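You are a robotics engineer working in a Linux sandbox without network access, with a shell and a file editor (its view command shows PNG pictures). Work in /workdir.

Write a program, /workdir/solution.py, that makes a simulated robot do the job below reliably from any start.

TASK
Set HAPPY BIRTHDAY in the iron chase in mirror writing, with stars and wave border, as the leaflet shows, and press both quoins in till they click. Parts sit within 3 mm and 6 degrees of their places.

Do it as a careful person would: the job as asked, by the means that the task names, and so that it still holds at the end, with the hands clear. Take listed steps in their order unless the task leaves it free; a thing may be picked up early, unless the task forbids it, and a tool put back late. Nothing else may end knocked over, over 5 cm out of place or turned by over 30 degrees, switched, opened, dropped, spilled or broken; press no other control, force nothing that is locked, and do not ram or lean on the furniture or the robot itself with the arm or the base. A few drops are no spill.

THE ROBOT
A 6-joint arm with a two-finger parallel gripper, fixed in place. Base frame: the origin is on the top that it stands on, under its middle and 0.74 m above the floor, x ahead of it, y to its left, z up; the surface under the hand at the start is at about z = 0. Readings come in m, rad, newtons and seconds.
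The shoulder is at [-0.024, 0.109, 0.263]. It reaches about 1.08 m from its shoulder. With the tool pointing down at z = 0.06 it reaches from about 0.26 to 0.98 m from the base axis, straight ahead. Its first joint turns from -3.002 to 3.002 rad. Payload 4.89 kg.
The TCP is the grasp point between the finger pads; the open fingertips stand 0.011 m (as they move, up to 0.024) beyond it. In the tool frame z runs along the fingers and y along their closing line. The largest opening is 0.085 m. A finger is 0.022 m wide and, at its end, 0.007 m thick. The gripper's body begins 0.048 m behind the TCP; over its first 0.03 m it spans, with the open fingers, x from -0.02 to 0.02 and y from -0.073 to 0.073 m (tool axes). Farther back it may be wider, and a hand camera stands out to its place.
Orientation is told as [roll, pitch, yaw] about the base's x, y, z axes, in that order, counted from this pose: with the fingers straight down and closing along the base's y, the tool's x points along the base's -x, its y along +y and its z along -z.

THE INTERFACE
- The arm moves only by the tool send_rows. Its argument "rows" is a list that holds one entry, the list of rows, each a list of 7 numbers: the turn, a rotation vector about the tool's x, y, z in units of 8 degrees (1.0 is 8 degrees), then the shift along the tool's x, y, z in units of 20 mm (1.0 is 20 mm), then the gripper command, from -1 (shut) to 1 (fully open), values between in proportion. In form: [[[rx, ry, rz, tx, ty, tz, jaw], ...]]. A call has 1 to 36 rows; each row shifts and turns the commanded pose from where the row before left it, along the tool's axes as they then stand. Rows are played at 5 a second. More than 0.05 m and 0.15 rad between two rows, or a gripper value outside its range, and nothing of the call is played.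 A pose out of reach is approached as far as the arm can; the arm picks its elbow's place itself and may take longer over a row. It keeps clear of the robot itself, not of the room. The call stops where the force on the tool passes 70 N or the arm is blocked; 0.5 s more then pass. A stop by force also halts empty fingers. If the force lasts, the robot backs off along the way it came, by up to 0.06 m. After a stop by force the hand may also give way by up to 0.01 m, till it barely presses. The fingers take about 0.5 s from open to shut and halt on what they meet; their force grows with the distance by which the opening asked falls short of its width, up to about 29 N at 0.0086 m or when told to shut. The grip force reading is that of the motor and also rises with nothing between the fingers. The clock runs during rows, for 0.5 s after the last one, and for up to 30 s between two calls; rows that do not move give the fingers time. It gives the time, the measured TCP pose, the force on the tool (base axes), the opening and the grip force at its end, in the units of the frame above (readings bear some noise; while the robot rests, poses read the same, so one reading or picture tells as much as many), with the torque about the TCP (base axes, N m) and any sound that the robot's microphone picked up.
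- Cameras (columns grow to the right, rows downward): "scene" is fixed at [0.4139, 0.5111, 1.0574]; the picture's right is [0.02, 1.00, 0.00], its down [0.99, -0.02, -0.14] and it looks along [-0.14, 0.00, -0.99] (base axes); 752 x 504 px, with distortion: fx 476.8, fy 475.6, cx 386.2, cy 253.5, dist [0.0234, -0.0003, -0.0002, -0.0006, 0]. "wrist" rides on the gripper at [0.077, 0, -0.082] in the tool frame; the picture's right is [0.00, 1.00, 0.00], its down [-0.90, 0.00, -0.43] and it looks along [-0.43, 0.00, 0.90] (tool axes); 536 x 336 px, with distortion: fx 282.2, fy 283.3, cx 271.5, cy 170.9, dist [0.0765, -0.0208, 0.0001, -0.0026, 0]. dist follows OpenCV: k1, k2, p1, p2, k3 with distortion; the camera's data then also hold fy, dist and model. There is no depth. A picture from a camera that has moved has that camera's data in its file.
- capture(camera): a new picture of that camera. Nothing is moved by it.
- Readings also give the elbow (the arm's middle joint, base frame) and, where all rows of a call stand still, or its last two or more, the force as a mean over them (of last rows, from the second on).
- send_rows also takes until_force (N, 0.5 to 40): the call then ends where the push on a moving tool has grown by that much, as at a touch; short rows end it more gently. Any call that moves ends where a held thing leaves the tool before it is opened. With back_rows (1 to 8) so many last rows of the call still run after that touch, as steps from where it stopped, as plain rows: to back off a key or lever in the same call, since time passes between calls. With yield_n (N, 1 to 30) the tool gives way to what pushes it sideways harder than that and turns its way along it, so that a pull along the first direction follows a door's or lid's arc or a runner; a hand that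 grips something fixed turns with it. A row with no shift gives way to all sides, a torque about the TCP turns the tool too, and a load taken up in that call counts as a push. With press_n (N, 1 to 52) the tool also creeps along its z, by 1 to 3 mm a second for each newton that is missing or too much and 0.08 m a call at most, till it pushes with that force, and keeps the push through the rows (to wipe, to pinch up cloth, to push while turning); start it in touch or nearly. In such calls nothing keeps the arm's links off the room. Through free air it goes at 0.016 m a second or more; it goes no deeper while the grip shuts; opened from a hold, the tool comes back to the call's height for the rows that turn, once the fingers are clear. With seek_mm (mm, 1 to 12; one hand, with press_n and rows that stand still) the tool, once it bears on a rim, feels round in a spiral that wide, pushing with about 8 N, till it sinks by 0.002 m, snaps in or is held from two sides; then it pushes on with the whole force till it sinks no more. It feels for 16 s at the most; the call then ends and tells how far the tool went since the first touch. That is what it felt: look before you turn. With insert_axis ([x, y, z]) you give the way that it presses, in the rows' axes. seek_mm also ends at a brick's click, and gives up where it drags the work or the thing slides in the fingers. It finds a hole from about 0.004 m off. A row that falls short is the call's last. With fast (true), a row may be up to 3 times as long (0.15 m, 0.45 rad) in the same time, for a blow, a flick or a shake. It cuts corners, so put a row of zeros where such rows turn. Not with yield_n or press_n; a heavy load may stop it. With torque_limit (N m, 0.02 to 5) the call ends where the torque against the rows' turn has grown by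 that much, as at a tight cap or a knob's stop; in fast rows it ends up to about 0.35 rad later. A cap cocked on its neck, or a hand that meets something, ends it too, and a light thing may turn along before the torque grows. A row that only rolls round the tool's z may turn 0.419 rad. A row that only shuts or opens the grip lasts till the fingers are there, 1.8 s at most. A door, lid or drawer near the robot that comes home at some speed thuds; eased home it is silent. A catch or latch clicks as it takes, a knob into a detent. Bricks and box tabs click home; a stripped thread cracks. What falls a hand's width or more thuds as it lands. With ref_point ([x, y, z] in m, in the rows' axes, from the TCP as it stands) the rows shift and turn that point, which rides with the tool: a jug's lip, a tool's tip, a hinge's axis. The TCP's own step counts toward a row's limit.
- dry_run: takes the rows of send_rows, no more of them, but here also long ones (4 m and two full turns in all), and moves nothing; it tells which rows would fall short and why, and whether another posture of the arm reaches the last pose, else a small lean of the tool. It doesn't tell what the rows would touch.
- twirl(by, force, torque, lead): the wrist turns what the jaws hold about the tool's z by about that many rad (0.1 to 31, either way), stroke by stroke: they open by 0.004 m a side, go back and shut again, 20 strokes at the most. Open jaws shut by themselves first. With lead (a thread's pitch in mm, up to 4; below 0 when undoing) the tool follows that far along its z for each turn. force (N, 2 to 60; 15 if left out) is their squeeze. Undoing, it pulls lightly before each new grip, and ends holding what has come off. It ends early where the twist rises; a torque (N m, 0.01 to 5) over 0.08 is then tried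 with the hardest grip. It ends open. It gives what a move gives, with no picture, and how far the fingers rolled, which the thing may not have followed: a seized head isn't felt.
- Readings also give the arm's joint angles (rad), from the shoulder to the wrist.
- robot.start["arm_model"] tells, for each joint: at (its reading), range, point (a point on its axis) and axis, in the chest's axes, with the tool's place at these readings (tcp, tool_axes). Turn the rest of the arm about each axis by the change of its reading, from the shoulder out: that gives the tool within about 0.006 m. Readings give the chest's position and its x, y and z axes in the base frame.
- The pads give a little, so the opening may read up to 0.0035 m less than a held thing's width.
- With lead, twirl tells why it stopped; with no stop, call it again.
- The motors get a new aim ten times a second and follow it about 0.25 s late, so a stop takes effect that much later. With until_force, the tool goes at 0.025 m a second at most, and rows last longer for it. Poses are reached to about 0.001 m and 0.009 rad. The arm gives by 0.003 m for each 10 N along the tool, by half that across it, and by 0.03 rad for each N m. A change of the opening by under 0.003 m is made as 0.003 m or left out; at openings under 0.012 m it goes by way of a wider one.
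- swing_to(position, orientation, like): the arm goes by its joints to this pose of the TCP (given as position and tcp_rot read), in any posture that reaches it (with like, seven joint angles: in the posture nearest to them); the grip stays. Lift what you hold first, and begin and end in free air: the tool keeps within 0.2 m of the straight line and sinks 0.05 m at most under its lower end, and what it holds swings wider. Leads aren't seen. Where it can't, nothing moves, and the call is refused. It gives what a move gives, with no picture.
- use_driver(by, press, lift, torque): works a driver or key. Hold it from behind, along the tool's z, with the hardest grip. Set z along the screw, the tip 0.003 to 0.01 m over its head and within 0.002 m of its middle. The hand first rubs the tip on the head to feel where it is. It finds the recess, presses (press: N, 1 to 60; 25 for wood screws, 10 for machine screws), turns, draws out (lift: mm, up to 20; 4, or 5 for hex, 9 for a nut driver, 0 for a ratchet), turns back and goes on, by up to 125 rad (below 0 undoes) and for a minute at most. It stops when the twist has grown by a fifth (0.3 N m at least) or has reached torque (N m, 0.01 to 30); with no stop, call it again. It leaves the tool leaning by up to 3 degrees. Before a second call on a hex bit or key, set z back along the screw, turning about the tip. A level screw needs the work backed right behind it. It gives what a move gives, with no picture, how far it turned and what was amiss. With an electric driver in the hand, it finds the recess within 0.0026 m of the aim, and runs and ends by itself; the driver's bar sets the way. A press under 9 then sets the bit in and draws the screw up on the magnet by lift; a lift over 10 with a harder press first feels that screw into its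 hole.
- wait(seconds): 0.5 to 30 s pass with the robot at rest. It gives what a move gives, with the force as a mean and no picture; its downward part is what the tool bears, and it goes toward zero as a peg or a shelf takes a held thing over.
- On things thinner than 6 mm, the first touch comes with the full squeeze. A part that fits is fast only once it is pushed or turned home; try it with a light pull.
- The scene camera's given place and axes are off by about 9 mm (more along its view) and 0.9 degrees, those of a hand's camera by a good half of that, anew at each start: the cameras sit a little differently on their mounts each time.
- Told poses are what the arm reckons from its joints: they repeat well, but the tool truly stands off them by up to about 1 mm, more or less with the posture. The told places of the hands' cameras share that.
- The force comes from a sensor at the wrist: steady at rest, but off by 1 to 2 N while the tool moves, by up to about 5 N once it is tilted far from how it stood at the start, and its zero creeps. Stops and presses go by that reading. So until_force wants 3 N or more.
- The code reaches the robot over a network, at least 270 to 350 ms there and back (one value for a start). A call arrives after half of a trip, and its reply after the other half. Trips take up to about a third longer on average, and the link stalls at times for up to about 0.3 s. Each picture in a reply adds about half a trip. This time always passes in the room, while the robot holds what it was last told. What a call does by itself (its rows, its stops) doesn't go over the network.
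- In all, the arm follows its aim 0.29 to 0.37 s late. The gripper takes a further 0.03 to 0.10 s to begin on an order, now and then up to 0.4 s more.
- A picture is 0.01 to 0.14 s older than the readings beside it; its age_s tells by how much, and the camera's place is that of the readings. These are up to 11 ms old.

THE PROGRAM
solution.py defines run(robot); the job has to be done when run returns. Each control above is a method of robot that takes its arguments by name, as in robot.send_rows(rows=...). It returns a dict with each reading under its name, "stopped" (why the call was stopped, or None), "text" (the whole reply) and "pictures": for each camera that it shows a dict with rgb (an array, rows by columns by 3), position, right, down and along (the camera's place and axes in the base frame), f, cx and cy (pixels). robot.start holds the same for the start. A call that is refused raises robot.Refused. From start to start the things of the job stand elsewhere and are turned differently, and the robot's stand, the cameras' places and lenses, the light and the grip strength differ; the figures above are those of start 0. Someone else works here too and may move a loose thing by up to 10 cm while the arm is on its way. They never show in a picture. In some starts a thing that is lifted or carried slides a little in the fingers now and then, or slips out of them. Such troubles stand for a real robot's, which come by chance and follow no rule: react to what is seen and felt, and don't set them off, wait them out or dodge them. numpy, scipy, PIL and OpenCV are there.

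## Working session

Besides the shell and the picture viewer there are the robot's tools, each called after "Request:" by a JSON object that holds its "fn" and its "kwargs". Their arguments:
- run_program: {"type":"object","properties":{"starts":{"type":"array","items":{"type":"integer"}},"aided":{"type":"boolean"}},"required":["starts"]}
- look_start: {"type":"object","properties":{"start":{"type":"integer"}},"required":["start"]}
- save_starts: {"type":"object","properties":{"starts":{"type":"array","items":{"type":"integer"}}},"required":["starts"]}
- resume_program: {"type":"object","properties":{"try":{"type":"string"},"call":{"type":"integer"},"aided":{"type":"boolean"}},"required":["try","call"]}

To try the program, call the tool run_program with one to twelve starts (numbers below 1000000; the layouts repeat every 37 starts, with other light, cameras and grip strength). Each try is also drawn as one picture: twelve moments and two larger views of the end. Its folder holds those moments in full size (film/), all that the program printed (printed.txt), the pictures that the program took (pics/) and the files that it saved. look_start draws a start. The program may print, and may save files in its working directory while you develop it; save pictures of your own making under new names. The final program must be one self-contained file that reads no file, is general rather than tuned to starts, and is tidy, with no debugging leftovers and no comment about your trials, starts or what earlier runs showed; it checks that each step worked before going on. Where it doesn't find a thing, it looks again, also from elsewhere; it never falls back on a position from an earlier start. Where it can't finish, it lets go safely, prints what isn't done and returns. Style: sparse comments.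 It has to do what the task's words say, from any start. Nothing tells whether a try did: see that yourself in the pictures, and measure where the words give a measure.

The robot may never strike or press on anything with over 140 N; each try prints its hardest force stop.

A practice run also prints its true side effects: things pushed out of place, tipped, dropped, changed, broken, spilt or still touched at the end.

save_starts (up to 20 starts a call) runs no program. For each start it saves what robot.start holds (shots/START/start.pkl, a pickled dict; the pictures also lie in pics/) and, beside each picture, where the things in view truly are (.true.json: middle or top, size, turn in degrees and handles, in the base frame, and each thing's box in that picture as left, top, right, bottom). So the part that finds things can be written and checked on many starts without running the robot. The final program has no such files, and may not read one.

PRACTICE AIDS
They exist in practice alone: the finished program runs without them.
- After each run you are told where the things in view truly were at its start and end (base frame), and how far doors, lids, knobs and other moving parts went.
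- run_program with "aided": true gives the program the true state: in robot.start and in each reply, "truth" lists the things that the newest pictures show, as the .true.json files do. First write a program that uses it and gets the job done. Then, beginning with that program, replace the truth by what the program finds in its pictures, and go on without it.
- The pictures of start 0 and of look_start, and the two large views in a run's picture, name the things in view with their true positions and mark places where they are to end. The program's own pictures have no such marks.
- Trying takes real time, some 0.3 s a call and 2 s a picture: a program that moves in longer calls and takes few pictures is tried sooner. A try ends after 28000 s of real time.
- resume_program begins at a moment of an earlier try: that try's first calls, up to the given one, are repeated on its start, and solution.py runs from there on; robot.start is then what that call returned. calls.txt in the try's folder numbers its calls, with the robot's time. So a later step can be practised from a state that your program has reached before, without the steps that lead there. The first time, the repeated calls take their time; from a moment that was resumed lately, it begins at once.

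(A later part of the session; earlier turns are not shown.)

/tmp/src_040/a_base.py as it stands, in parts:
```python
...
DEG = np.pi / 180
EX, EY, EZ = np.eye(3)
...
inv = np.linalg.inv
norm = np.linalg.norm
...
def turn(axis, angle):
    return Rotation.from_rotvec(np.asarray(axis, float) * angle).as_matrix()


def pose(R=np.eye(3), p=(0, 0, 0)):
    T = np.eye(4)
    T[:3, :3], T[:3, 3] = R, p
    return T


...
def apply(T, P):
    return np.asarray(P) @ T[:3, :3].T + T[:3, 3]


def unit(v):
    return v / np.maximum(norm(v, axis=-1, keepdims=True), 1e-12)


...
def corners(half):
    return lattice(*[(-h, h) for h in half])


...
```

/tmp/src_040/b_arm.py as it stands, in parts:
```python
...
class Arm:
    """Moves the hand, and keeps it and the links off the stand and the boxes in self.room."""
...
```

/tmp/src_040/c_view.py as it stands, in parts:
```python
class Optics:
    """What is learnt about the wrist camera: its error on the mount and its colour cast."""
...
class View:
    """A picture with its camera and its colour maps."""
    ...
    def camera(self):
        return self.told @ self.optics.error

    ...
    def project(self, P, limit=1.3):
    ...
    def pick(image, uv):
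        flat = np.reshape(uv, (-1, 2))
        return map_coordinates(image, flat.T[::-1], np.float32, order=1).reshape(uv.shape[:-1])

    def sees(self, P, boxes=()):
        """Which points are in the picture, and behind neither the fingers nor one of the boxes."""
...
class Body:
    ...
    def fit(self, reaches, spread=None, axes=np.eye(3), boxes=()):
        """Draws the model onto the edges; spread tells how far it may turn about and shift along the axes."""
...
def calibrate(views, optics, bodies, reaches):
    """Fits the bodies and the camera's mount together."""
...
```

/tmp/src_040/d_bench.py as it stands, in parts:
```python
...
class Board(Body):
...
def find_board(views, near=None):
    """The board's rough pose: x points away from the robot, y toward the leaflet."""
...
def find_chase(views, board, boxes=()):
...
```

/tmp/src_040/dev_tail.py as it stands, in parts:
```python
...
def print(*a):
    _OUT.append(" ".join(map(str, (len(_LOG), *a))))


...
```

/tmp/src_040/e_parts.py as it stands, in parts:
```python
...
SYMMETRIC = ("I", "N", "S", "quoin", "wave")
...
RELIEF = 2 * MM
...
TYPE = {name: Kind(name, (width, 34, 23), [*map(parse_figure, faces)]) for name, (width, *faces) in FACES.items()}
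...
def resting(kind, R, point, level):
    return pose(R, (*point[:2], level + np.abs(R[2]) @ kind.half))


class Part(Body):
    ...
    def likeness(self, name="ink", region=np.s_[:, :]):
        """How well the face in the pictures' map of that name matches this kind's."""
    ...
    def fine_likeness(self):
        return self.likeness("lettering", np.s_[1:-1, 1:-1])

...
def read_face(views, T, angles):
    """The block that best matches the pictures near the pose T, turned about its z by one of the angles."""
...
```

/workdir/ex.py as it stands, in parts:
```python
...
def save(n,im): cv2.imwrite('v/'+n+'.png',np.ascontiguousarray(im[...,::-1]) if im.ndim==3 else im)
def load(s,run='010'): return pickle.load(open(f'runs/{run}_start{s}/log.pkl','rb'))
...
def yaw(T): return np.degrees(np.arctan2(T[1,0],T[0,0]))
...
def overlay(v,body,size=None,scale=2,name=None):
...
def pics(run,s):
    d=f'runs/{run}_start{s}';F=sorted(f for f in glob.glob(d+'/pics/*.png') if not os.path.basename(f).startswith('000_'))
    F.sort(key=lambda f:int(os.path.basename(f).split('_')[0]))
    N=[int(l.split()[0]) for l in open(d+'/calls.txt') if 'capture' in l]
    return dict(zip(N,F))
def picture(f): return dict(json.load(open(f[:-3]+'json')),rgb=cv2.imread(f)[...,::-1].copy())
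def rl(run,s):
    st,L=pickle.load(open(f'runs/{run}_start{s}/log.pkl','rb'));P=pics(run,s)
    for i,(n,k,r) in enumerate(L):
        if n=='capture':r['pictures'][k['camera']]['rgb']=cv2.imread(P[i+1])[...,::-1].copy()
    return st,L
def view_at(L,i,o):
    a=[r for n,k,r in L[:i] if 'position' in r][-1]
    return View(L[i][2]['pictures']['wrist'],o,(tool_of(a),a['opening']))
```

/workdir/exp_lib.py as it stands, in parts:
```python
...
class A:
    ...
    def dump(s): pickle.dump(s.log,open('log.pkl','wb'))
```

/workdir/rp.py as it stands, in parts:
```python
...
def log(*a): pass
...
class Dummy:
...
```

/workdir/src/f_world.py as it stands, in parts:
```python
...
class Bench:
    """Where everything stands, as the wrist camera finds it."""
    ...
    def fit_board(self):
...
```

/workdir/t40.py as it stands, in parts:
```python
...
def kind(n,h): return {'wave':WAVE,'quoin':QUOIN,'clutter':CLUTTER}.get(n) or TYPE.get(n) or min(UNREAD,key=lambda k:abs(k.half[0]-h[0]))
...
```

Request:
{"fn": "run_program", "kwargs": {"starts": [651824,226961,51062,637359,693402,248090,481739]}}

```text
start 651824: the program ran to its end; ended at 1258 s after 496 calls; force stops 0; side effects: none; picture: runs/041_start651824/film.png
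truly, at the start (base frame, m): iron chase middle [0.209, -0.594, 0.017], turned 96.0 degrees; star block middle [0.386, -0.193, 0.021], turned -76.0 degrees; letter h block middle [0.392, -0.411, 0.021], turned 44.0 degrees; letter a block middle [0.225, -0.782, 0.021], turned -96.0 degrees; letter p block middle [0.256, -0.224, 0.021], turned 166.0 degrees; letter p block middle [0.313, -0.347, 0.021], turned 116.0 degrees; letter y block middle [0.402, -0.818, 0.021], turned 25.0 degrees; star block middle [0.412, -0.902, 0.021], turned 48.0 degrees; letter b block middle [0.388, -0.649, 0.021], turned 163.0 degrees; letter i block middle [0.21, -0.203, 0.021], turned 76.0 degrees; letter r block middle [0.322, -0.832, 0.021], turned -162.0 degrees; letter t block middle [0.313, -0.194, 0.021], turned -51.0 degrees; letter h block middle [0.225, -0.725, 0.021], turned -90.0 degrees; letter d block middle [0.011, -0.372, 0.012], turned -77.0 degrees; letter a block middle [0.225, -0.907, 0.021], turned 108.0 degrees; letter y block middle [0.448, -0.268, 0.021], turned 35.0 degrees
truly, at the end (base frame, m): iron chase middle [0.208, -0.594, 0.017], turned 96.0 degrees; star block middle [0.156, -0.531, 0.026], turned 96.0 degrees; letter h block middle [0.214, -0.588, 0.028], turned 96.0 degrees; letter a block middle [0.159, -0.568, 0.027], turned 96.0 degrees; letter p block middle [0.163, -0.606, 0.027], turned 96.0 degrees; letter p block middle [0.162, -0.587, 0.027], turned 96.0 degrees; letter y block middle [0.165, -0.625, 0.027], turned 96.0 degrees; star block middle [0.168, -0.646, 0.027], turned 96.0 degrees; letter b block middle [0.208, -0.523, 0.028], turned 96.0 degrees; letter i block middle [0.209, -0.538, 0.028], turned 96.0 degrees; letter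 r block middle [0.21, -0.554, 0.028], turned 96.0 degrees; letter t block middle [0.212, -0.571, 0.028], turned 96.0 degrees; letter h block middle [0.158, -0.55, 0.027], turned 96.0 degrees; letter d block middle [0.215, -0.605, 0.028], turned 96.0 degrees; letter a block middle [0.217, -0.622, 0.028], turned 96.0 degrees; letter y block middle [0.219, -0.642, 0.028], turned 96.0 degrees
Looking again: 'P' is not between the fingers as planned
The forme is set, and both quoins have clicked.

start 226961: the program ran to its end; ended at 1310 s after 504 calls; force stops 0; side effects: none; picture: runs/041_start226961/film.png
truly, at the start (base frame, m): iron chase middle [0.244, -0.591, 0.019], turned -4.0 degrees; star block middle [0.45, -0.271, 0.021], turned -101.0 degrees; letter h block middle [0.416, -0.434, 0.021], turned 113.0 degrees; letter a block middle [0.203, -0.785, 0.021], turned 44.0 degrees; letter p block middle [0.193, -0.278, 0.021], turned 29.0 degrees; letter p block middle [0.293, -0.431, 0.021], turned -93.0 degrees; letter y block middle [0.361, -0.798, 0.021], turned 37.0 degrees; star block middle [0.406, -0.865, 0.021], turned 102.0 degrees; letter b block middle [0.355, -0.725, 0.021], turned -96.0 degrees; letter i block middle [0.321, -0.234, 0.021], turned 106.0 degrees; letter r block middle [0.298, -0.877, 0.021], turned -70.0 degrees; letter t block middle [0.234, -0.194, 0.021], turned -121.0 degrees; letter h block middle [0.214, -0.908, 0.021], turned 5.0 degrees; letter d block middle [0.131, -0.471, 0.012], turned -92.0 degrees; letter a block middle [0.218, -0.716, 0.021], turned 140.0 degrees; letter y block middle [0.328, -0.179, 0.018], turned -164.0 degrees
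truly, at the end (base frame, m): iron chase middle [0.244, -0.591, 0.019], turned -4.0 degrees; star block middle [0.315, -0.551, 0.029], turned -4.0 degrees; letter h block middle [0.296, -0.55, 0.029], turned -4.0 degrees; letter a block middle [0.214, -0.595, 0.029], turned -4.0 degrees; letter p block middle [0.24, -0.545, 0.029], turned -4.0 degrees; letter p block middle [0.259, -0.547, 0.029], turned -4.0 degrees; letter y block middle [0.221, -0.544, 0.029], turned -4.0 degrees; star block middle [0.2, -0.542, 0.029], turned -4.0 degrees; letter b block middle [0.314, -0.603, 0.029], turned -4.0 degrees; letter i block middle [0.299, -0.602, 0.029], turned 176.0 degrees; letter r block middle [0.283, -0.601, 0.029], turned -4.0 degrees; letter t block middle [0.266, -0.599, 0.029], turned -4.0 degrees; letter h block middle [0.249, -0.598, 0.029], turned -4.0 degrees; letter d block middle [0.232, -0.597, 0.029], turned -4.0 degrees; letter a block middle [0.278, -0.548, 0.029], turned -4.0 degrees; letter y block middle [0.195, -0.594, 0.029], turned -4.0 degrees
Looking again: '*' is not between the fingers as planned
The forme is set, and both quoins have clicked.

start 51062: the program ran to its end; ended at 1446 s after 541 calls; force stops 0; side effects: none; picture: runs/041_start51062/film.png
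truly, at the start (base frame, m): iron chase middle [0.151, -0.51, 0.019], turned 68.0 degrees; star block middle [0.237, -0.126, 0.017], turned 175.0 degrees; letter h block middle [0.334, -0.363, 0.021], turned 148.0 degrees; letter a block middle [0.186, -0.691, 0.021], turned 5.0 degrees; letter p block middle [0.277, -0.179, 0.021], turned -147.0 degrees; letter p block middle [0.24, -0.345, 0.021], turned -93.0 degrees; letter y block middle [0.287, -0.878, 0.021], turned 162.0 degrees; star block middle [0.368, -0.834, 0.021], turned 62.0 degrees; letter b block middle [0.318, -0.656, 0.021], turned 102.0 degrees; letter i block middle [0.251, -0.244, 0.021], turned -132.0 degrees; letter r block middle [0.218, -0.861, 0.021], turned 128.0 degrees; letter t block middle [0.125, -0.349, 0.021], turned -90.0 degrees; letter h block middle [0.144, -0.666, 0.021], turned 35.0 degrees; letter d block middle [0.087, -0.291, 0.009], turned -62.0 degrees; letter a block middle [0.175, -0.789, 0.021], turned -87.0 degrees; letter y block middle [0.336, -0.152, 0.021], turned -159.0 degrees
truly, at the end (base frame, m): iron chase middle [0.151, -0.51, 0.019], turned 68.0 degrees; star block middle [0.091, -0.537, 0.029], turned 68.0 degrees; letter h block middle [0.159, -0.507, 0.029], turned 68.0 degrees; letter a block middle [0.12, -0.465, 0.029], turned 68.0 degrees; letter p block middle [0.106, -0.5, 0.029], turned 68.0 degrees; letter p block middle [0.113, -0.482, 0.029], turned 68.0 degrees; letter y block middle [0.099, -0.518, 0.029], turned 68.0 degrees; star block middle [0.134, -0.43, 0.029], turned 68.0 degrees; letter b block middle [0.183, -0.447, 0.029], turned 68.0 degrees; letter i block middle [0.178, -0.461, 0.029], turned -112.0 degrees; letter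 r block middle [0.172, -0.476, 0.029], turned 68.0 degrees; letter t block middle [0.166, -0.492, 0.029], turned 68.0 degrees; letter h block middle [0.127, -0.449, 0.029], turned 68.0 degrees; letter d block middle [0.153, -0.524, 0.029], turned 68.0 degrees; letter a block middle [0.146, -0.54, 0.029], turned 68.0 degrees; letter y block middle [0.139, -0.558, 0.029], turned 68.0 degrees
The forme is set, and both quoins have clicked.

start 637359: the program ran to its end; ended at 1400 s after 515 calls; force stops 0; side effects: none; picture: runs/041_start637359/film.png
truly, at the start (base frame, m): iron chase middle [0.239, -0.601, 0.019], turned 90.0 degrees; star block middle [0.389, -0.309, 0.021], turned 1.0 degrees; letter h block middle [0.453, -0.358, 0.021], turned 35.0 degrees; letter a block middle [0.236, -0.846, 0.021], turned 128.0 degrees; letter p block middle [0.132, -0.311, 0.012], turned -9.0 degrees; letter p block middle [0.311, -0.349, 0.021], turned -175.0 degrees; letter y block middle [0.323, -0.841, 0.021], turned -57.0 degrees; star block middle [0.382, -0.885, 0.021], turned -62.0 degrees; letter b block middle [0.358, -0.456, 0.021], turned -10.0 degrees; letter i block middle [0.092, -0.523, 0.012], turned -13.0 degrees; letter r block middle [0.435, -0.838, 0.021], turned -81.0 degrees; letter t block middle [0.278, -0.227, 0.021], turned 31.0 degrees; letter h block middle [0.225, -0.725, 0.021], turned -90.0 degrees; letter d block middle [0.232, -0.248, 0.021], turned -40.0 degrees; letter a block middle [0.221, -0.942, 0.017], turned 164.0 degrees; letter y block middle [0.354, -0.241, 0.021], turned 79.0 degrees
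truly, at the end (base frame, m): iron chase middle [0.239, -0.601, 0.019], turned 90.0 degrees; star block middle [0.193, -0.533, 0.029], turned 90.0 degrees; letter h block middle [0.193, -0.553, 0.029], turned 90.0 degrees; letter a block middle [0.193, -0.571, 0.029], turned 90.0 degrees; letter p block middle [0.194, -0.608, 0.029], turned 90.0 degrees; letter p block middle [0.193, -0.589, 0.029], turned 90.0 degrees; letter y block middle [0.194, -0.628, 0.029], turned 90.0 degrees; star block middle [0.194, -0.649, 0.029], turned 90.0 degrees; letter b block middle [0.246, -0.531, 0.029], turned 90.0 degrees; letter i block middle [0.245, -0.545, 0.029], turned 90.0 degrees; letter r block middle [0.245, -0.561, 0.029], turned 90.0 degrees; letter t block middle [0.245, -0.579, 0.029], turned 90.0 degrees; letter h block middle [0.246, -0.595, 0.029], turned 90.0 degrees; letter d block middle [0.246, -0.613, 0.029], turned 90.0 degrees; letter a block middle [0.246, -0.63, 0.029], turned 90.0 degrees; letter y block middle [0.246, -0.65, 0.029], turned 90.0 degrees
Looking again: '*' is not where it was
The forme is set, and both quoins have clicked.

start 693402: the program ran to its end; ended at 1282 s after 482 calls; force stops 0; side effects: none; picture: runs/041_start693402/film.png
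truly, at the start (base frame, m): iron chase middle [0.275, -0.56, 0.019], turned -90.0 degrees; star block middle [0.406, -0.253, 0.021], turned -127.0 degrees; letter h block middle [0.345, -0.409, 0.021], turned -17.0 degrees; letter a block middle [0.243, -0.71, 0.021], turned 5.0 degrees; letter p block middle [0.331, -0.2, 0.021], turned 27.0 degrees; letter p block middle [0.405, -0.364, 0.021], turned 133.0 degrees; letter y block middle [0.298, -0.908, 0.021], turned -134.0 degrees; star block middle [0.462, -0.814, 0.019], turned 125.0 degrees; letter b block middle [0.423, -0.751, 0.021], turned 30.0 degrees; letter i block middle [0.09, -0.523, 0.012], turned 6.0 degrees; letter r block middle [0.414, -0.903, 0.021], turned 96.0 degrees; letter t block middle [0.282, -0.214, 0.021], turned -172.0 degrees; letter h block middle [0.202, -0.73, 0.021], turned -170.0 degrees; letter d block middle [0.178, -0.371, 0.021], turned 0.0 degrees; letter a block middle [0.154, -0.715, 0.017], turned -53.0 degrees; letter y block middle [0.464, -0.304, 0.018], turned -114.0 degrees
truly, at the end (base frame, m): iron chase middle [0.275, -0.56, 0.019], turned -90.0 degrees; star block middle [0.321, -0.628, 0.029], turned -90.0 degrees; letter h block middle [0.321, -0.608, 0.029], turned -90.0 degrees; letter a block middle [0.321, -0.59, 0.029], turned -90.0 degrees; letter p block middle [0.321, -0.553, 0.029], turned -90.0 degrees; letter p block middle [0.321, -0.572, 0.029], turned -90.0 degrees; letter y block middle [0.269, -0.512, 0.029], turned -90.0 degrees; star block middle [0.321, -0.512, 0.029], turned -90.0 degrees; letter b block middle [0.269, -0.63, 0.029], turned -90.0 degrees; letter i block middle [0.269, -0.616, 0.029], turned 90.0 degrees;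 letter r block middle [0.269, -0.6, 0.029], turned -90.0 degrees; letter t block middle [0.269, -0.583, 0.029], turned -90.0 degrees; letter h block middle [0.269, -0.566, 0.029], turned -90.0 degrees; letter d block middle [0.269, -0.548, 0.029], turned -90.0 degrees; letter a block middle [0.269, -0.531, 0.029], turned -90.0 degrees; letter y block middle [0.321, -0.533, 0.029], turned -90.0 degrees
Looking again: '*' is not between the fingers as planned
The forme is set, and both quoins have clicked.

start 248090: the program ran to its end; ended at 2475 s after 858 calls; force stops 0; side effects: none; picture: runs/041_start248090/film.png
truly, at the start (base frame, m): iron chase middle [0.467, -0.287, 0.015], turned -41.0 degrees; star block middle [0.452, 0.123, 0.021], turned -9.0 degrees; letter h block middle [0.692, -0.228, 0.021], turned -149.0 degrees; letter a block middle [0.787, -0.465, 0.021], turned -165.0 degrees; letter p block middle [0.677, -0.17, 0.021], turned -136.0 degrees; letter y block middle [0.921, -0.383, 0.021], turned -141.0 degrees; star block middle [0.85, -0.36, 0.021], turned -71.0 degrees; letter b block middle [0.6, -0.017, 0.021], turned 115.0 degrees; letter i block middle [0.342, -0.049, 0.021], turned -12.0 degrees; letter r block middle [0.934, -0.277, 0.012], turned 63.0 degrees; letter t block middle [0.42, -0.023, 0.021], turned -83.0 degrees; letter h block middle [0.606, -0.419, 0.009], turned 179.0 degrees; letter d block middle [0.255, -0.168, 0.012], turned 81.0 degrees; letter a block middle [0.75, -0.44, 0.021], turned -42.0 degrees; letter y block middle [0.529, 0.098, 0.021], turned 79.0 degrees; wave border middle [0.628, -0.105, 0.021], turned -134.0 degrees
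truly, at the end (base frame, m): iron chase middle [0.466, -0.288, 0.015], turned -42.0 degrees; star block middle [0.46, -0.222, 0.028], turned -42.0 degrees; letter h block middle [0.532, -0.286, 0.028], turned -42.0 degrees; letter a block middle [0.787, -0.465, 0.021], turned -165.0 degrees; letter p block middle [0.49, -0.249, 0.028], turned -42.0 degrees; letter p block middle [0.504, -0.262, 0.028], turned -42.0 degrees; letter y block middle [0.921, -0.383, 0.021], turned -141.0 degrees; star block middle [0.547, -0.299, 0.028], turned -42.0 degrees; letter b block middle [0.514, -0.34, 0.024], turned -42.0 degrees; letter i block middle [0.503, -0.33, 0.024], turned 138.0 degrees; letter r block middle [0.934, -0.277, 0.012], turned 63.0 degrees; letter t block middle [0.42, -0.023, 0.021], turned -83.0 degrees; letter h block middle [0.654, -0.226, 0.021], turned 120.0 degrees; letter d block middle [0.255, -0.168, 0.012], turned 81.0 degrees; letter a block middle [0.518, -0.274, 0.028], turned -42.0 degrees; letter y block middle [0.475, -0.236, 0.028], turned -42.0 degrees
Looking again: 'A' is not between the fingers as planned
Not done: 'R' is not set in line 2.
Not done: 'T' is not set in line 2.
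Not done: 'H' is not set in line 2.
Not done: 'D' is not set in line 2.
Not done: 'A' is not set in line 2.
Not done: 'Y' is not set in line 2.
Not done: 'wave' is not set in line 3.
Not done: 'quoin' is not set in line 1.
Not done: 'quoin' is not set in line 2.
Not done: the quoin of line 1 is not pressed in.
Not done: the quoin of line 2 is not pressed in.

start 481739: the program ran to its end; ended at 1101 s after 449 calls; force stops 0; side effects: none; picture: runs/041_start481739/film.png
truly, at the start (base frame, m): iron chase middle [0.202, 0.59, 0.019], turned 45.0 degrees; star block middle [-0.086, 0.503, 0.021], turned -173.0 degrees; letter h block middle [0.013, 0.559, 0.021], turned 166.0 degrees; letter a block middle [0.425, 0.732, 0.021], turned 128.0 degrees; letter p block middle [0.164, 0.346, 0.012], turned 64.0 degrees; letter p block middle [0.087, 0.723, 0.021], turned 59.0 degrees; letter y block middle [0.3, 0.863, 0.021], turned 58.0 degrees; star block middle [0.402, 0.773, 0.021], turned -112.0 degrees; letter b block middle [0.205, 0.778, 0.021], turned 88.0 degrees; letter i block middle [0.236, 0.439, 0.006], turned -117.0 degrees; letter r block middle [0.424, 0.871, 0.021], turned -107.0 degrees; letter t block middle [0.009, 0.332, 0.021], turned -13.0 degrees; letter h block middle [0.366, 0.639, 0.021], turned 35.0 degrees; letter d block middle [0.019, 0.278, 0.021], turned 103.0 degrees; letter a block middle [0.502, 0.805, 0.021], turned -42.0 degrees; letter y block middle [-0.104, 0.387, 0.021], turned 128.0 degrees
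truly, at the end (base frame, m): iron chase middle [0.202, 0.591, 0.019], turned 45.0 degrees; star block middle [0.135, 0.589, 0.029], turned 45.0 degrees; letter h block middle [0.21, 0.59, 0.029], turned 45.0 degrees; letter a block middle [0.191, 0.644, 0.029], turned 45.0 degrees; letter p block middle [0.164, 0.618, 0.029], turned 45.0 degrees; letter p block middle [0.178, 0.631, 0.029], turned 45.0 degrees; letter y block middle [0.15, 0.604, 0.029], turned 45.0 degrees; star block middle [0.217, 0.671, 0.029], turned 45.0 degrees; letter b block middle [0.256, 0.636, 0.029], turned 45.0 degrees; letter i block middle [0.245, 0.626, 0.029], turned -135.0 degrees; letter r block middle [0.234, 0.614, 0.029], turned 45.0 degrees; letter t block middle [0.222, 0.602, 0.029], turned 45.0 degrees; letter h block middle [0.204, 0.657, 0.029], turned 45.0 degrees; letter d block middle [0.198, 0.578, 0.029], turned 45.0 degrees; letter a block middle [0.186, 0.565, 0.029], turned 45.0 degrees; letter y block middle [0.172, 0.552, 0.029], turned 45.0 degrees
The forme is set, and both quoins have clicked.
```

```bash
cd /workdir; wc -l runs/041_start248090/calls.txt; sed -n '300,330p' runs/041_start248090/calls.txt | cut -c1-160; python3 - <<'E'
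import glob,json,os
d='runs/041_start248090';F=sorted((f for f in glob.glob(d+'/pics/*.json') if not os.path.basename(f).startswith('000_')),key=lambda f:int(os.path.basename(f).split('_')[0]))
N=[int(l.split()[0]) for l in open(d+'/calls.txt') if 'capture' in l]
import numpy as np
for n,f in list(zip(N,F))[70:150]:
    j=json.load(open(f));p=np.array(j['position']);a=np.array(j['along']);print(n,(p-a*(p[2]-.02)/a[2]).round(3)[:2],round(p[2],2),end=' | ')
E
```

```text
858 runs/041_start248090/calls.txt
300 857.0 s capture
301 859.9 s send_rows
302 860.2 s capture
303 864.0 s send_rows
304 864.4 s capture
305 875.6 s send_rows
306 876.0 s capture
307 881.0 s send_rows
308 881.4 s capture
309 885.7 s send_rows
310 886.1 s capture
311 889.2 s send_rows
312 889.5 s capture
313 893.5 s send_rows
314 893.8 s capture
315 904.9 s send_rows
316 905.2 s capture
317 910.0 s send_rows
318 910.4 s capture
319 914.9 s send_rows
320 915.2 s capture
321 918.0 s send_rows
322 918.4 s capture
323 922.3 s send_rows
324 922.6 s capture
325 934.0 s send_rows
326 934.3 s capture
327 939.2 s send_rows
328 939.6 s capture
329 944.1 s send_rows
330 944.4 s capture
251 [ 0.349 -0.052] 0.18 | 256 [ 0.491 -0.32 ] 0.17 | 264 [ 0.5   -0.327] 0.19 | 266 [ 0.939 -0.272] 0.15 | 268 [ 0.435 -0.13 ] 0.2 | 270 [ 0.714 -0.317] 0.2 | 272 [ 0.755 -0.356] 0.2 | 274 [ 0.934 -0.28 ] 0.19 | 276 [ 0.938 -0.272] 0.15 | 278 [ 0.436 -0.128] 0.2 | 280 [ 0.714 -0.315] 0.2 | 282 [ 0.756 -0.356] 0.2 | 284 [ 0.934 -0.28 ] 0.19 | 286 [ 0.938 -0.271] 0.15 | 288 [ 0.437 -0.129] 0.2 | 290 [ 0.715 -0.315] 0.2 | 292 [ 0.756 -0.356] 0.2 | 294 [ 0.934 -0.28 ] 0.19 | 296 [ 0.938 -0.272] 0.15 | 298 [ 0.436 -0.13 ] 0.2 | 300 [ 0.716 -0.315] 0.2 | 302 [ 0.756 -0.356] 0.2 | 304 [ 0.934 -0.28 ] 0.19 | 306 [ 0.938 -0.272] 0.15 | 308 [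 0.436 -0.129] 0.2 | 310 [ 0.715 -0.316] 0.2 | 312 [ 0.756 -0.356] 0.2 | 314 [ 0.934 -0.281] 0.19 | 316 [ 0.939 -0.271] 0.15 | 318 [ 0.436 -0.129] 0.2 | 320 [ 0.714 -0.316] 0.2 | 322 [ 0.757 -0.356] 0.2 | 324 [ 0.934 -0.28 ] 0.19 | 326 [ 0.939 -0.271] 0.15 | 328 [ 0.436 -0.128] 0.2 | 330 [ 0.715 -0.315] 0.2 | 332 [ 0.756 -0.356] 0.2 | 334 [ 0.934 -0.28 ] 0.19 | 336 [ 0.938 -0.273] 0.15 | 338 [ 0.436 -0.129] 0.2 | 340 [ 0.715 -0.315] 0.2 | 342 [ 0.756 -0.356] 0.2 | 344 [ 0.934 -0.28 ] 0.19 | 346 [ 0.939 -0.272] 0.15 | 348 [ 0.437 -0.129] 0.2 | 350 [ 0.715 -0.315] 0.2 | 352 [ 0.756 -0.356] 0.2 | 354 [ 0.935 -0.28 ] 0.19 | 356 [ 0.939 -0.272] 0.15 | 358 [ 0.437 -0.13 ] 0.2 | 360 [ 0.715 -0.316] 0.2 | 362 [ 0.757 -0.356] 0.2 | 364 [ 0.934 -0.281] 0.19 | 366 [ 0.938 -0.272] 0.15 | 368 [ 0.436 -0.13 ] 0.2 | 370 [ 0.715 -0.314] 0.2 | 372 [ 0.756 -0.356] 0.2 | 374 [ 0.934 -0.28 ] 0.19 | 376 [ 0.938 -0.272] 0.15 | 378 [ 0.435 -0.13 ] 0.2 | 380 [ 0.715 -0.316] 0.2 | 382 [ 0.756 -0.356] 0.2 | 384 [ 0.934 -0.28 ] 0.19 | 386 [ 0.938 -0.272] 0.15 | 388 [ 0.435 -0.129] 0.2 | 390 [ 0.715 -0.316] 0.2 | 392 [ 0.756 -0.356] 0.2 | 394 [ 0.934 -0.279] 0.19 | 396 [ 0.938 -0.271] 0.15 | 398 [ 0.436 -0.129] 0.2 | 400 [ 0.715 -0.315] 0.2 | 402 [ 0.756 -0.356] 0.2 | 404 [ 0.934 -0.281] 0.19 | 406 [ 0.938 -0.272] 0.15 | 408 [ 0.435 -0.13 ] 0.2 | 410 [ 0.714 -0.315] 0.2 | 412 [ 0.756 -0.356] 0.2 | 414 [ 0.934 -0.28 ] 0.19 | 416 [ 0.939 -0.272] 0.15 | 418 [ 0.436 -0.13 ] 0.2 | 
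```

View /workdir/runs/041_start248090/film.png

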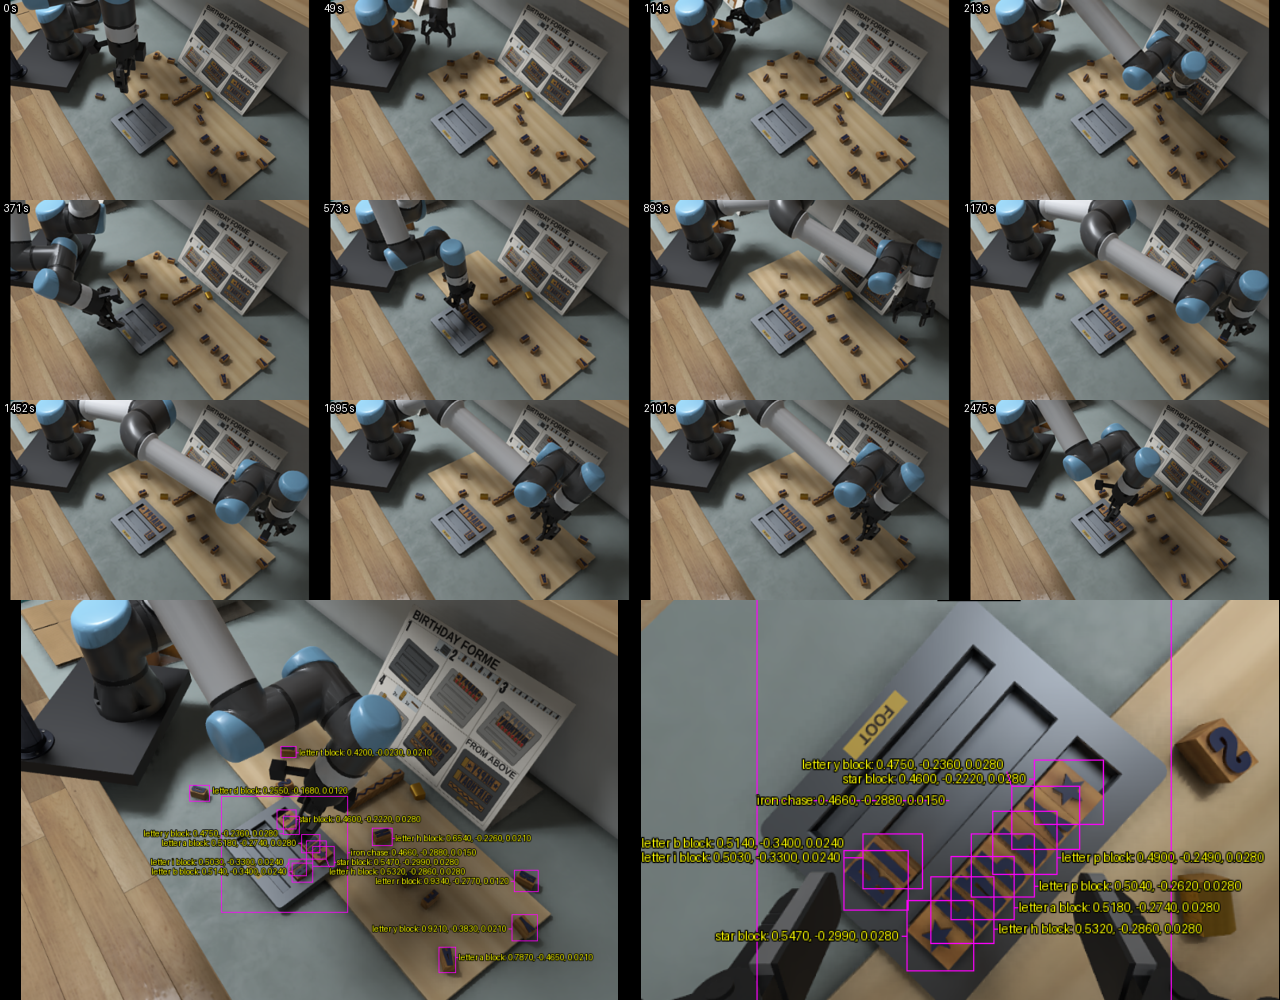

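```bash
cd /workdir && export OMP_NUM_THREADS=1 && python3 sh.py 041 248090 266 274 276 284; cat > t86.py <<'E'
exec(open('rp.py').read())
run,s='041',248090
P={k:picture(f) for k,f in pics(run,s).items()}
st=pickle.load(open('shots/5/start.pkl','rb'));arm=Arm(Dummy(st));b=Bench(arm)
print(sorted(P)[:5])
E
python3 t86.py; sed -n 1,130p src/c_view.py
```

```text
[266, 274, 276, 284]
[1, 3, 5, 7, 9]
class Optics:
    """What is learnt about the wrist camera: its error on the mount and its colour cast."""

    def __init__(self):
        self.error = np.eye(4)
        self.bench, self.board, self.board_green, self.iron_green = 0.0, 0.6, 0.0, 0.0


class View:
    """A picture with its camera and its colour maps."""

    def __init__(self, picture, optics, hand=None):
        self.optics = optics
        axes = Rotation.from_matrix(np.c_[picture["right"], picture["down"], picture["along"]])
        self.told = pose(axes.as_matrix(), picture["position"])
        self.focal = np.array([picture["f"], picture.get("fy", picture["f"])])
        self.centre = np.array([picture["cx"], picture["cy"]])
        self.lens = np.array(picture.get("dist", np.zeros(5)), float)
        self.rgb = picture["rgb"]
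        logs = np.log(self.smoothed() + 5)
        self.hue = logs[..., 0] - logs[..., 2]
        self.green = logs[..., 1] - (logs[..., 0] + logs[..., 2]) / 2
        self.light = logs[..., :2].mean(-1)
        self.free = np.zeros(self.hue.shape, np.uint8)
        self.free[3:-3, 3:-3] = 1
        if hand is not None:
            self.hide(*hand)

    def smoothed(self):
        return cv2.GaussianBlur(self.rgb.astype(np.float32), (0, 0), 0.7)

    @property
    def camera(self):
        return self.told @ self.optics.error

    @cached_property
    def warmth(self):
        """Ink is below 0, the bench 0, the board 1, type wood about 2 and brass above 3."""
        return (self.hue - self.optics.bench) / (self.optics.board - self.optics.bench)

    @cached_property
    def ink(self):
        return -np.clip(self.warmth, -1.2, 1.8)

    @cached_property
    def lettering(self):
        """Marks ink in such a way that a letter's slits show, whether they are lit or in deep shadow."""
        red, _, blue = cv2.split(self.smoothed())
        return blue - red * np.exp(0.3 * self.optics.bench - 1.3 * self.optics.board)

    @cached_property
    def solid(self):
        """Marks wood and brass; linear in the colours, so that its steps lie on the edges whatever the shading."""
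        red, green, blue = cv2.split(self.smoothed())
        excess = (red + green) / 2 - np.exp(1.1 * self.optics.board) * blue
        peak = cv2.GaussianBlur(cv2.dilate(cv2.GaussianBlur(excess, (0, 0), 1), np.ones((9, 9))), (0, 0), 2)
        return np.clip(excess / np.maximum(peak, cv2.GaussianBlur(0.3 * red + 1, (0, 0), 3)), -0.8, 1)

    def hide(self, tool, opening, load=()):
        """Marks the pixels that the fingers and their load cover."""
        half, tip = opening / 2, fingertip(opening)
        shapes = [(load[:, None, :3] + corners([0.004] * 3)).reshape(-1, 3)] if len(load) else []
        for side in (1, -1):
            pad = lattice((-0.012, 0.012), (side * (half - 0.001), side * (half + 0.009)), (tip + 0.001, tip - 0.04))
            root = lattice((-0.021, 0.021), (side * (half - 0.002), side * (half + 0.04)), (tip - 0.036, tip - 0.05))
            shapes += [pad, root]
        for points in shapes:
            outline = cv2.convexHull(self.project(apply(tool, points), 3).astype(np.int32))
            cv2.fillConvexPoly(self.free, outline, 0)

    def project(self, P, limit=1.3):
        X = apply(inv(self.camera), P)
        xy = X[..., :2] / np.maximum(X[..., 2:], 1e-3)
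        x, y = xy[..., 0], xy[..., 1]
        r = np.minimum(x * x + y * y, 1.7)
        k1, k2, p1, p2, k3 = self.lens
        gain = 1 + r * (k1 + r * (k2 + r * k3))
        x, y = np.clip(x, -limit, limit), np.clip(y, -limit, limit)
        bent = np.stack([x * gain + 2 * p1 * x * y + p2 * (r + 2 * x * x),
                         y * gain + 2 * p2 * x * y + p1 * (r + 2 * y * y)], -1)
        return bent * self.focal + self.centre

    @staticmethod
    def pick(image, uv):
        flat = np.reshape(uv, (-1, 2))
        return map_coordinates(image, flat.T[::-1], np.float32, order=1).reshape(uv.shape[:-1])

    def sees(self, P, boxes=()):
        """Which points are in the picture, and behind neither the fingers nor one of the boxes."""
        seen = self.pick(self.free, self.project(P)) > 0.99
        for T, half in boxes:
            eye = apply(inv(T), self.camera[:3, 3])
            ray = apply(inv(T), P) - eye + 1e-12
            a, b = (-half - eye) / ray, (half - eye) / ray
            enter, leave = np.minimum(a, b).max(-1), np.maximum(a, b).min(-1)
            seen &= (enter > leave) | (enter > 1) | (leave < 0)
        return seen

    def match(self, image, P, tangent, outward, reach, signed=True):
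        """Seeks a falling step across each edge point: offset (px), strength, and px per metre of motion."""
        camera = self.camera
        ray = P - camera[:3, 3]
        across = unit(np.cross(tangent, ray))
        across *= np.sign((across * outward).sum(1))[:, None]
        uv = self.project(P)
        along = unit(self.project(P + 1e-4 * tangent) - uv)
        normal = along[:, ::-1] * (1, -1)
        gain = ((self.project(P + 1e-4 * across) - uv) * normal).sum(1, keepdims=True) / 1e-4
        normal *= np.sign(gain)
        steps = np.arange(-2 * np.ceil(reach) - 4, 2 * np.ceil(reach) + 5) / 2
        spots = uv[:, None] + steps[:, None] * normal[:, None]
        profile = sum(self.pick(image, spots + s * along[:, None]) for s in (-1, 0, 1)) / 3
        slope = -2 * gaussian_filter1d(profile, 1.2, order=1, mode="nearest")
        clear = minimum_filter1d(self.pick(self.free, spots), 9) > 0.99
        slope = (slope if signed else np.abs(slope)) * clear
        best = (slope * np.exp(-0.7 * (steps / reach) ** 2))[:, 3:-3].argmax(1) + 3
        a, b, c = (slope[np.arange(len(P)), best + k] for k in (-1, 0, 1))
        offset = steps[best] + np.clip((c - a) / np.maximum(2 * b - a - c, 1e-6) / 4, -0.5, 0.5)
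        return offset, np.maximum(b, 0), across * np.abs(gain)


class Outline:
    """Points on a model's edges; those inside the silhouette count where both faces show more squarely than creases."""

    def __init__(self, edges, spacing, creases=np.inf):
        rows, self.creases = [], creases
        for start, end, outward, face, other in edges:
            d = np.subtract(end, start)
            n = round(norm(d) / spacing)
            rows += [(start + d * (i + 0.5) / n, unit(d), outward, face, other) for i in range(n)]
```

View /workdir/v/m.png

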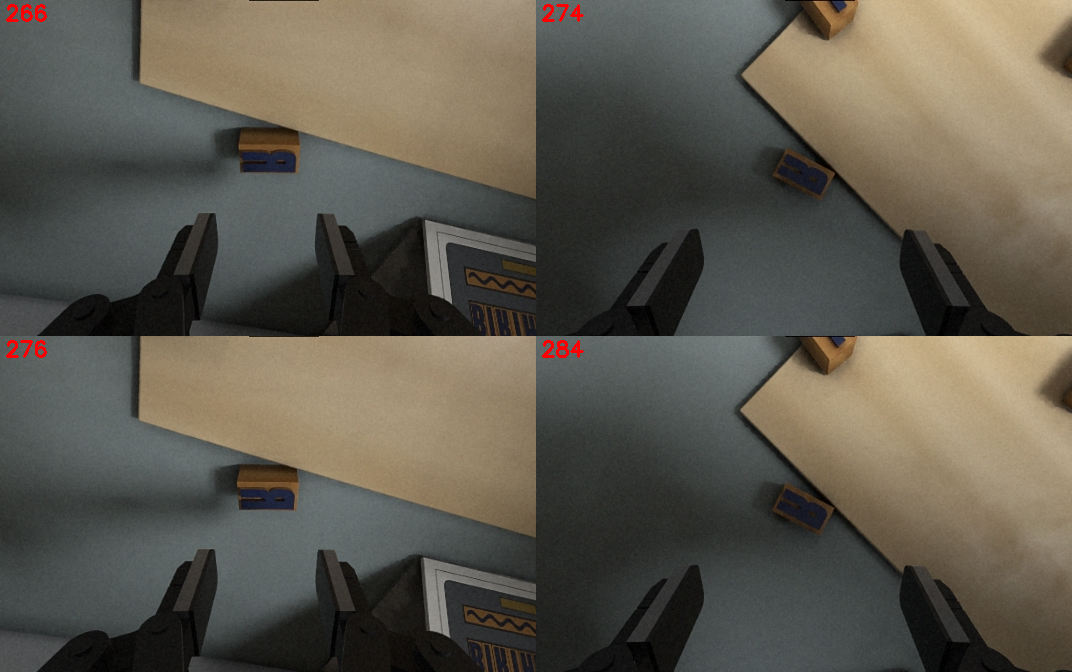

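```bash
cd /workdir && export OMP_NUM_THREADS=1 && cat > t86.py <<'E'
exec(open('rp.py').read())
run,s='041',248090
P={k:picture(f) for k,f in pics(run,s).items() if k<300}
st=pickle.load(open('shots/5/start.pkl','rb'));arm=Arm(Dummy(st));b=Bench(arm)
b.board=Board(find_board([View(P[1],Optics())]))
def view(p):
    t=View(p,b.optics).told@inv(b.mount);return View(p,b.optics,(t,0.085))
A={k:view(p) for k,p in P.items() if k>1}
b.views=[v for k,v in A.items() if k<=45];print(b.fit_board());b.chase=find_chase(b.views,b.board.pose)
calibrate(b.views,b.optics,[b.board,b.chase],(6,5,4,3,3,2,2))
pickle.dump((b.optics,A[266],A[274],A[276],A[284]),open('/tmp/r248.pkl','wb'))
E
python3 t86.py; cat > t87.py <<'E'
exec(open('rp.py').read())
o,*V=pickle.load(open('/tmp/r248.pkl','rb'))
print(vars(o))
T=resting(TYPE['I'],np.eye(3),np.array([.934,-.277,0]),0)
p=read_face([V[1]],T,np.arange(0,360,6)*DEG);print(p.kind.name,p.sure,p.place,yaw(p.pose))
ims=[]
for v in V:
    q=Part(TYPE['R'],p.pose,[v]);q.flat=True;q.fit((8,6,4,3,2,2))
    R=[Part(k,q.pose@pose(turn(EZ,a)),[v]) for k in TYPE.values() for a in (0,np.pi)]
    R=[r.fit((3,2,2)) for r in sorted(R,key=Part.fine_likeness)[-5:]]
    R.sort(key=lambda r:-r.fine_likeness())
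    print('facing',round(q.facing,2),'flat R',round(q.fine_likeness(),3),[(r.kind.name,round(r.fine_likeness(),3),round(r.likeness(),3),round(r.edges,2),round(r.facing,2)) for r in R])
    ims+= [overlay(v,q,(80,60),5),overlay(v,R[0],(80,60),5,'lettering')]
save('m',np.vstack([np.hstack(ims[:2]),np.hstack(ims[2:4])]))
E
python3 t87.py
```

```text
True
{'error': array([[ 1.   ,  0.001, -0.01 ,  0.006],
       [-0.001,  1.   ,  0.021, -0.004],
       [ 0.01 , -0.021,  1.   , -0.004],
       [ 0.   ,  0.   ,  0.   ,  1.   ]]), 'bench': np.float32(-0.07896352), 'board': np.float32(0.40939134), 'board_green': np.float32(0.054590307), 'iron_green': 0.0}
R True [ 0.933 -0.28   0.012] 63.149346245902
facing 0.83 flat R 0.802 [('B', np.float64(0.846), np.float64(0.882), np.float64(0.76), np.float64(0.84)), ('R', np.float64(0.797), np.float64(0.9), np.float64(0.83), np.float64(0.84)), ('H', np.float64(0.775), np.float64(0.843), np.float64(0.8), np.float64(0.82)), ('D', np.float64(0.689), np.float64(0.791), np.float64(0.71), np.float64(0.82)), ('A', np.float64(0.673), np.float64(0.791), np.float64(0.51), np.float64(0.84))]
facing 1.0 flat R 0.976 [('R', np.float64(0.977), np.float64(0.981), np.float64(0.84), np.float64(1.0)), ('B', np.float64(0.854), np.float64(0.918), np.float64(0.75), np.float64(0.99)), ('R', np.float64(0.849), np.float64(0.873), np.float64(0.59), np.float64(0.99)), ('H', np.float64(0.835), np.float64(0.904), np.float64(0.78), np.float64(1.0)), ('H', np.float64(0.781), np.float64(0.876), np.float64(0.73), np.float64(1.0))]
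facing 0.83 flat R 0.783 [('B', np.float64(0.849), np.float64(0.877), np.float64(0.76), np.float64(0.84)), ('R', np.float64(0.775), np.float64(0.887), np.float64(0.74), np.float64(0.83)), ('H', np.float64(0.763), np.float64(0.839), np.float64(0.76), np.float64(0.81)), ('D', np.float64(0.69), np.float64(0.787), np.float64(0.7), np.float64(0.82)), ('A', np.float64(0.657), np.float64(0.784), np.float64(0.51), np.float64(0.84))]
facing 1.0 flat R 0.977 [('R', np.float64(0.978), np.float64(0.979), np.float64(0.84), np.float64(1.0)), ('R', np.float64(0.855), np.float64(0.88), np.float64(0.62), np.float64(0.98)), ('B', np.float64(0.848), np.float64(0.91), np.float64(0.75), np.float64(1.0)), ('H', np.float64(0.841), np.float64(0.901), np.float64(0.81), np.float64(1.0)), ('N', np.float64(0.765), np.float64(0.863), np.float64(0.52), np.float64(1.0))]
```

View /workdir/v/m.png

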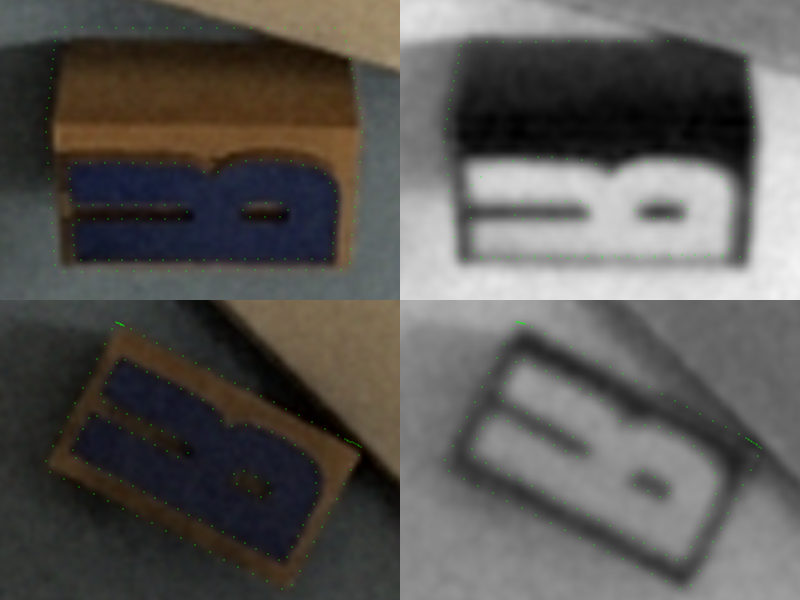

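```bash
cd /workdir && export OMP_NUM_THREADS=1; grep -c MISREAD runs/0[23]*/out.txt runs/040*/out.txt | grep -v ":0"; grep -h MISREAD runs/0[234]*/out.txt | head -20; grep -l letters.pkl t*.py; ls -la letters.pkl faces.pkl; python3 - <<'E'
import pickle
st,L=pickle.load(open('runs/040_start1040/log.pkl','rb'))
r=[r for n,k,r in L if n=='capture'][20];print(r.keys());t=r['truth'];print(type(t), t[:2] if isinstance(t,list) else str(t)[:600])
E
ls -d runs/03[4-9]*/log.pkl runs/040*/log.pkl | wc -l
```

```text
runs/039_start1115/out.txt:1
233 MISREAD <R e0.70 L0.90 v1 sure flat >
t10.py
t11.py
t14.py
-rw-r--r-- 1 agent agent 49638270 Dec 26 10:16 faces.pkl
-rw-r--r-- 1 agent agent    25625 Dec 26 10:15 letters.pkl
dict_keys(['stopped', 'text', 'taken', 'truth', 'pictures'])
<class 'list'> [{'name': 'iron chase', 'centre': [0.237, 0.562, 0.019], 'size': [0.201, 0.168, 0.019], 'yaw': -132.0, 'tilt': 0, 'foot_top_z': [0.009, 0.028]}, {'name': 'star block', 'centre': [-0.085, 0.533, 0.021], 'size': [0.021, 0.034, 0.023], 'yaw': 57.0, 'tilt': 0, 'foot_top_z': [0.009, 0.032]}]
35
```

```bash
cd /workdir && export OMP_NUM_THREADS=1 && cat > t88.py <<'E'
# dataset of single-view letter readings, old and new face model
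exec(open('rp.py').read())
old=Part.likeness
def make(margin):
  def likeness(self, name="ink", region=np.s_[:, :]):
    face, stamp, scores = self.kind.face[region], self.kind.stamp[region], [(0, 1e-6)]
    P = apply(self.pose, face)
    for view in self.views:
        ray = (view.camera[:3, 3] - self.place) @ self.pose[:3, :3]
        facing, seen = unit(ray)[2], view.sees(P)
        if facing > 0.45 and seen.sum() > 0.7 * min(seen.size, 1200):
            seen &= (np.abs(face - ray * RELIEF / ray[2]) < self.half - margin)[..., :2].all(-1) | (stamp > 0.5)
            pair = view.pick(getattr(view, name), view.project(P))[seen], stamp[seen]
            scores.append((np.prod([unit(a - a.mean()) for a in pair], 0).sum(), (facing / norm(ray)) ** 4))
    return np.average([s for s, _ in scores], weights=[w for _, w in scores])
  return likeness
VAR=[old,make(0.0005),make(0.001)]
def one(run,s):
    st,L=rl(run,s);arm=Arm(Dummy(st));b=Bench(arm)
    b.board=Board(find_board([View(st['pictures']['scene'],Optics()),View(L[0][2]['pictures']['scene'],Optics())]))
    I=[i for i,(n,k,r) in enumerate(L) if n=='capture' and k['camera']=='wrist']
    b.views=[view_at(L,i,b.optics) for i in I[:20]];b.fit_board();b.chase=find_chase(b.views,b.board.pose)
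    calibrate(b.views,b.optics,[b.board,b.chase],(6,5,4,3,3,2,2));out=[]
    for i in I[10:]:
        v=view_at(L,i,b.optics);tool=v.told@inv(b.mount)
        for t in L[i][2]['truth']:
            n=t['name'];c=np.array(t['centre'])
            if 'block' not in n or t['tilt']>3 or c[2]>0.023: continue
            k=TYPE['*' if 'star' in n else n.split()[1].upper()];ray=v.camera[:3,3]-c
            if norm(ray)>0.23 or unit(ray)[2]<0.7 or not v.sees(c+corners((.018,.018,.012))).all(): continue
            q=Part(k,pose(turn(EZ,t['yaw']*DEG),c),[v]);q.flat=True;q.fit((6,4,3,2,2))
            if q.likeness()<0.75: continue
            fits={};rec=[]
            for f in VAR:
                Part.likeness=f
                R=[Part(kk,q.pose@pose(turn(EZ,a)),[v]) for kk in TYPE.values() for a in (0,np.pi)]
                top=sorted(range(len(R)),key=lambda j:R[j].fine_likeness())[-5:]
                for j in top:
                    if j not in fits: fits[j]=R[j].fit((3,2,2))
                sc=[(fits[j].fine_likeness(),fits[j].likeness(),fits[j].kind is k and (j%2==0 or k.name in SYMMETRIC),fits[j].kind.name+"'"*(j%2),fits[j].facing) for j in top]
                rec.append(sorted(sc,reverse=True))
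            Part.likeness=old
            out.append((run,s,i+1,k.name,c[2],q.facing,norm(ray),rec))
    return out
runs=sorted(glob.glob('runs/03[89]*/log.pkl')+glob.glob('runs/040*/log.pkl'))[int(sys.argv[1])::2];O=[]
for f in runs:
    d=f.split('/')[1];t=time.time();O+=one(d[:3],int(d.split('start')[1]));print(d,len(O),round(time.time()-t),flush=True)
    pickle.dump(O,open(f'/tmp/reads{sys.argv[1]}.pkl','wb'))
E
(timeout 560 python3 t88.py 0 > o1.txt 2>&1 & timeout 560 python3 t88.py 1 > o2.txt 2>&1; wait); cat o1.txt o2.txt
```

```text
038_start1019 33 23
038_start1054 68 23
038_start1067 110 31
038_start1110 145 26
039_start1022 180 25
039_start1048 208 25
039_start1108 229 20
040_start1009 258 17
040_start1040 300 22
040_start1076 333 21
040_start1089 357 21
038_start1033 38 25
038_start1065 75 24
038_start1072 110 26
039_start1013 146 26
039_start1040 190 27
039_start1101 222 28
039_start1115 256 19
040_start1016 289 20
040_start1043 316 18
040_start1084 352 22
```

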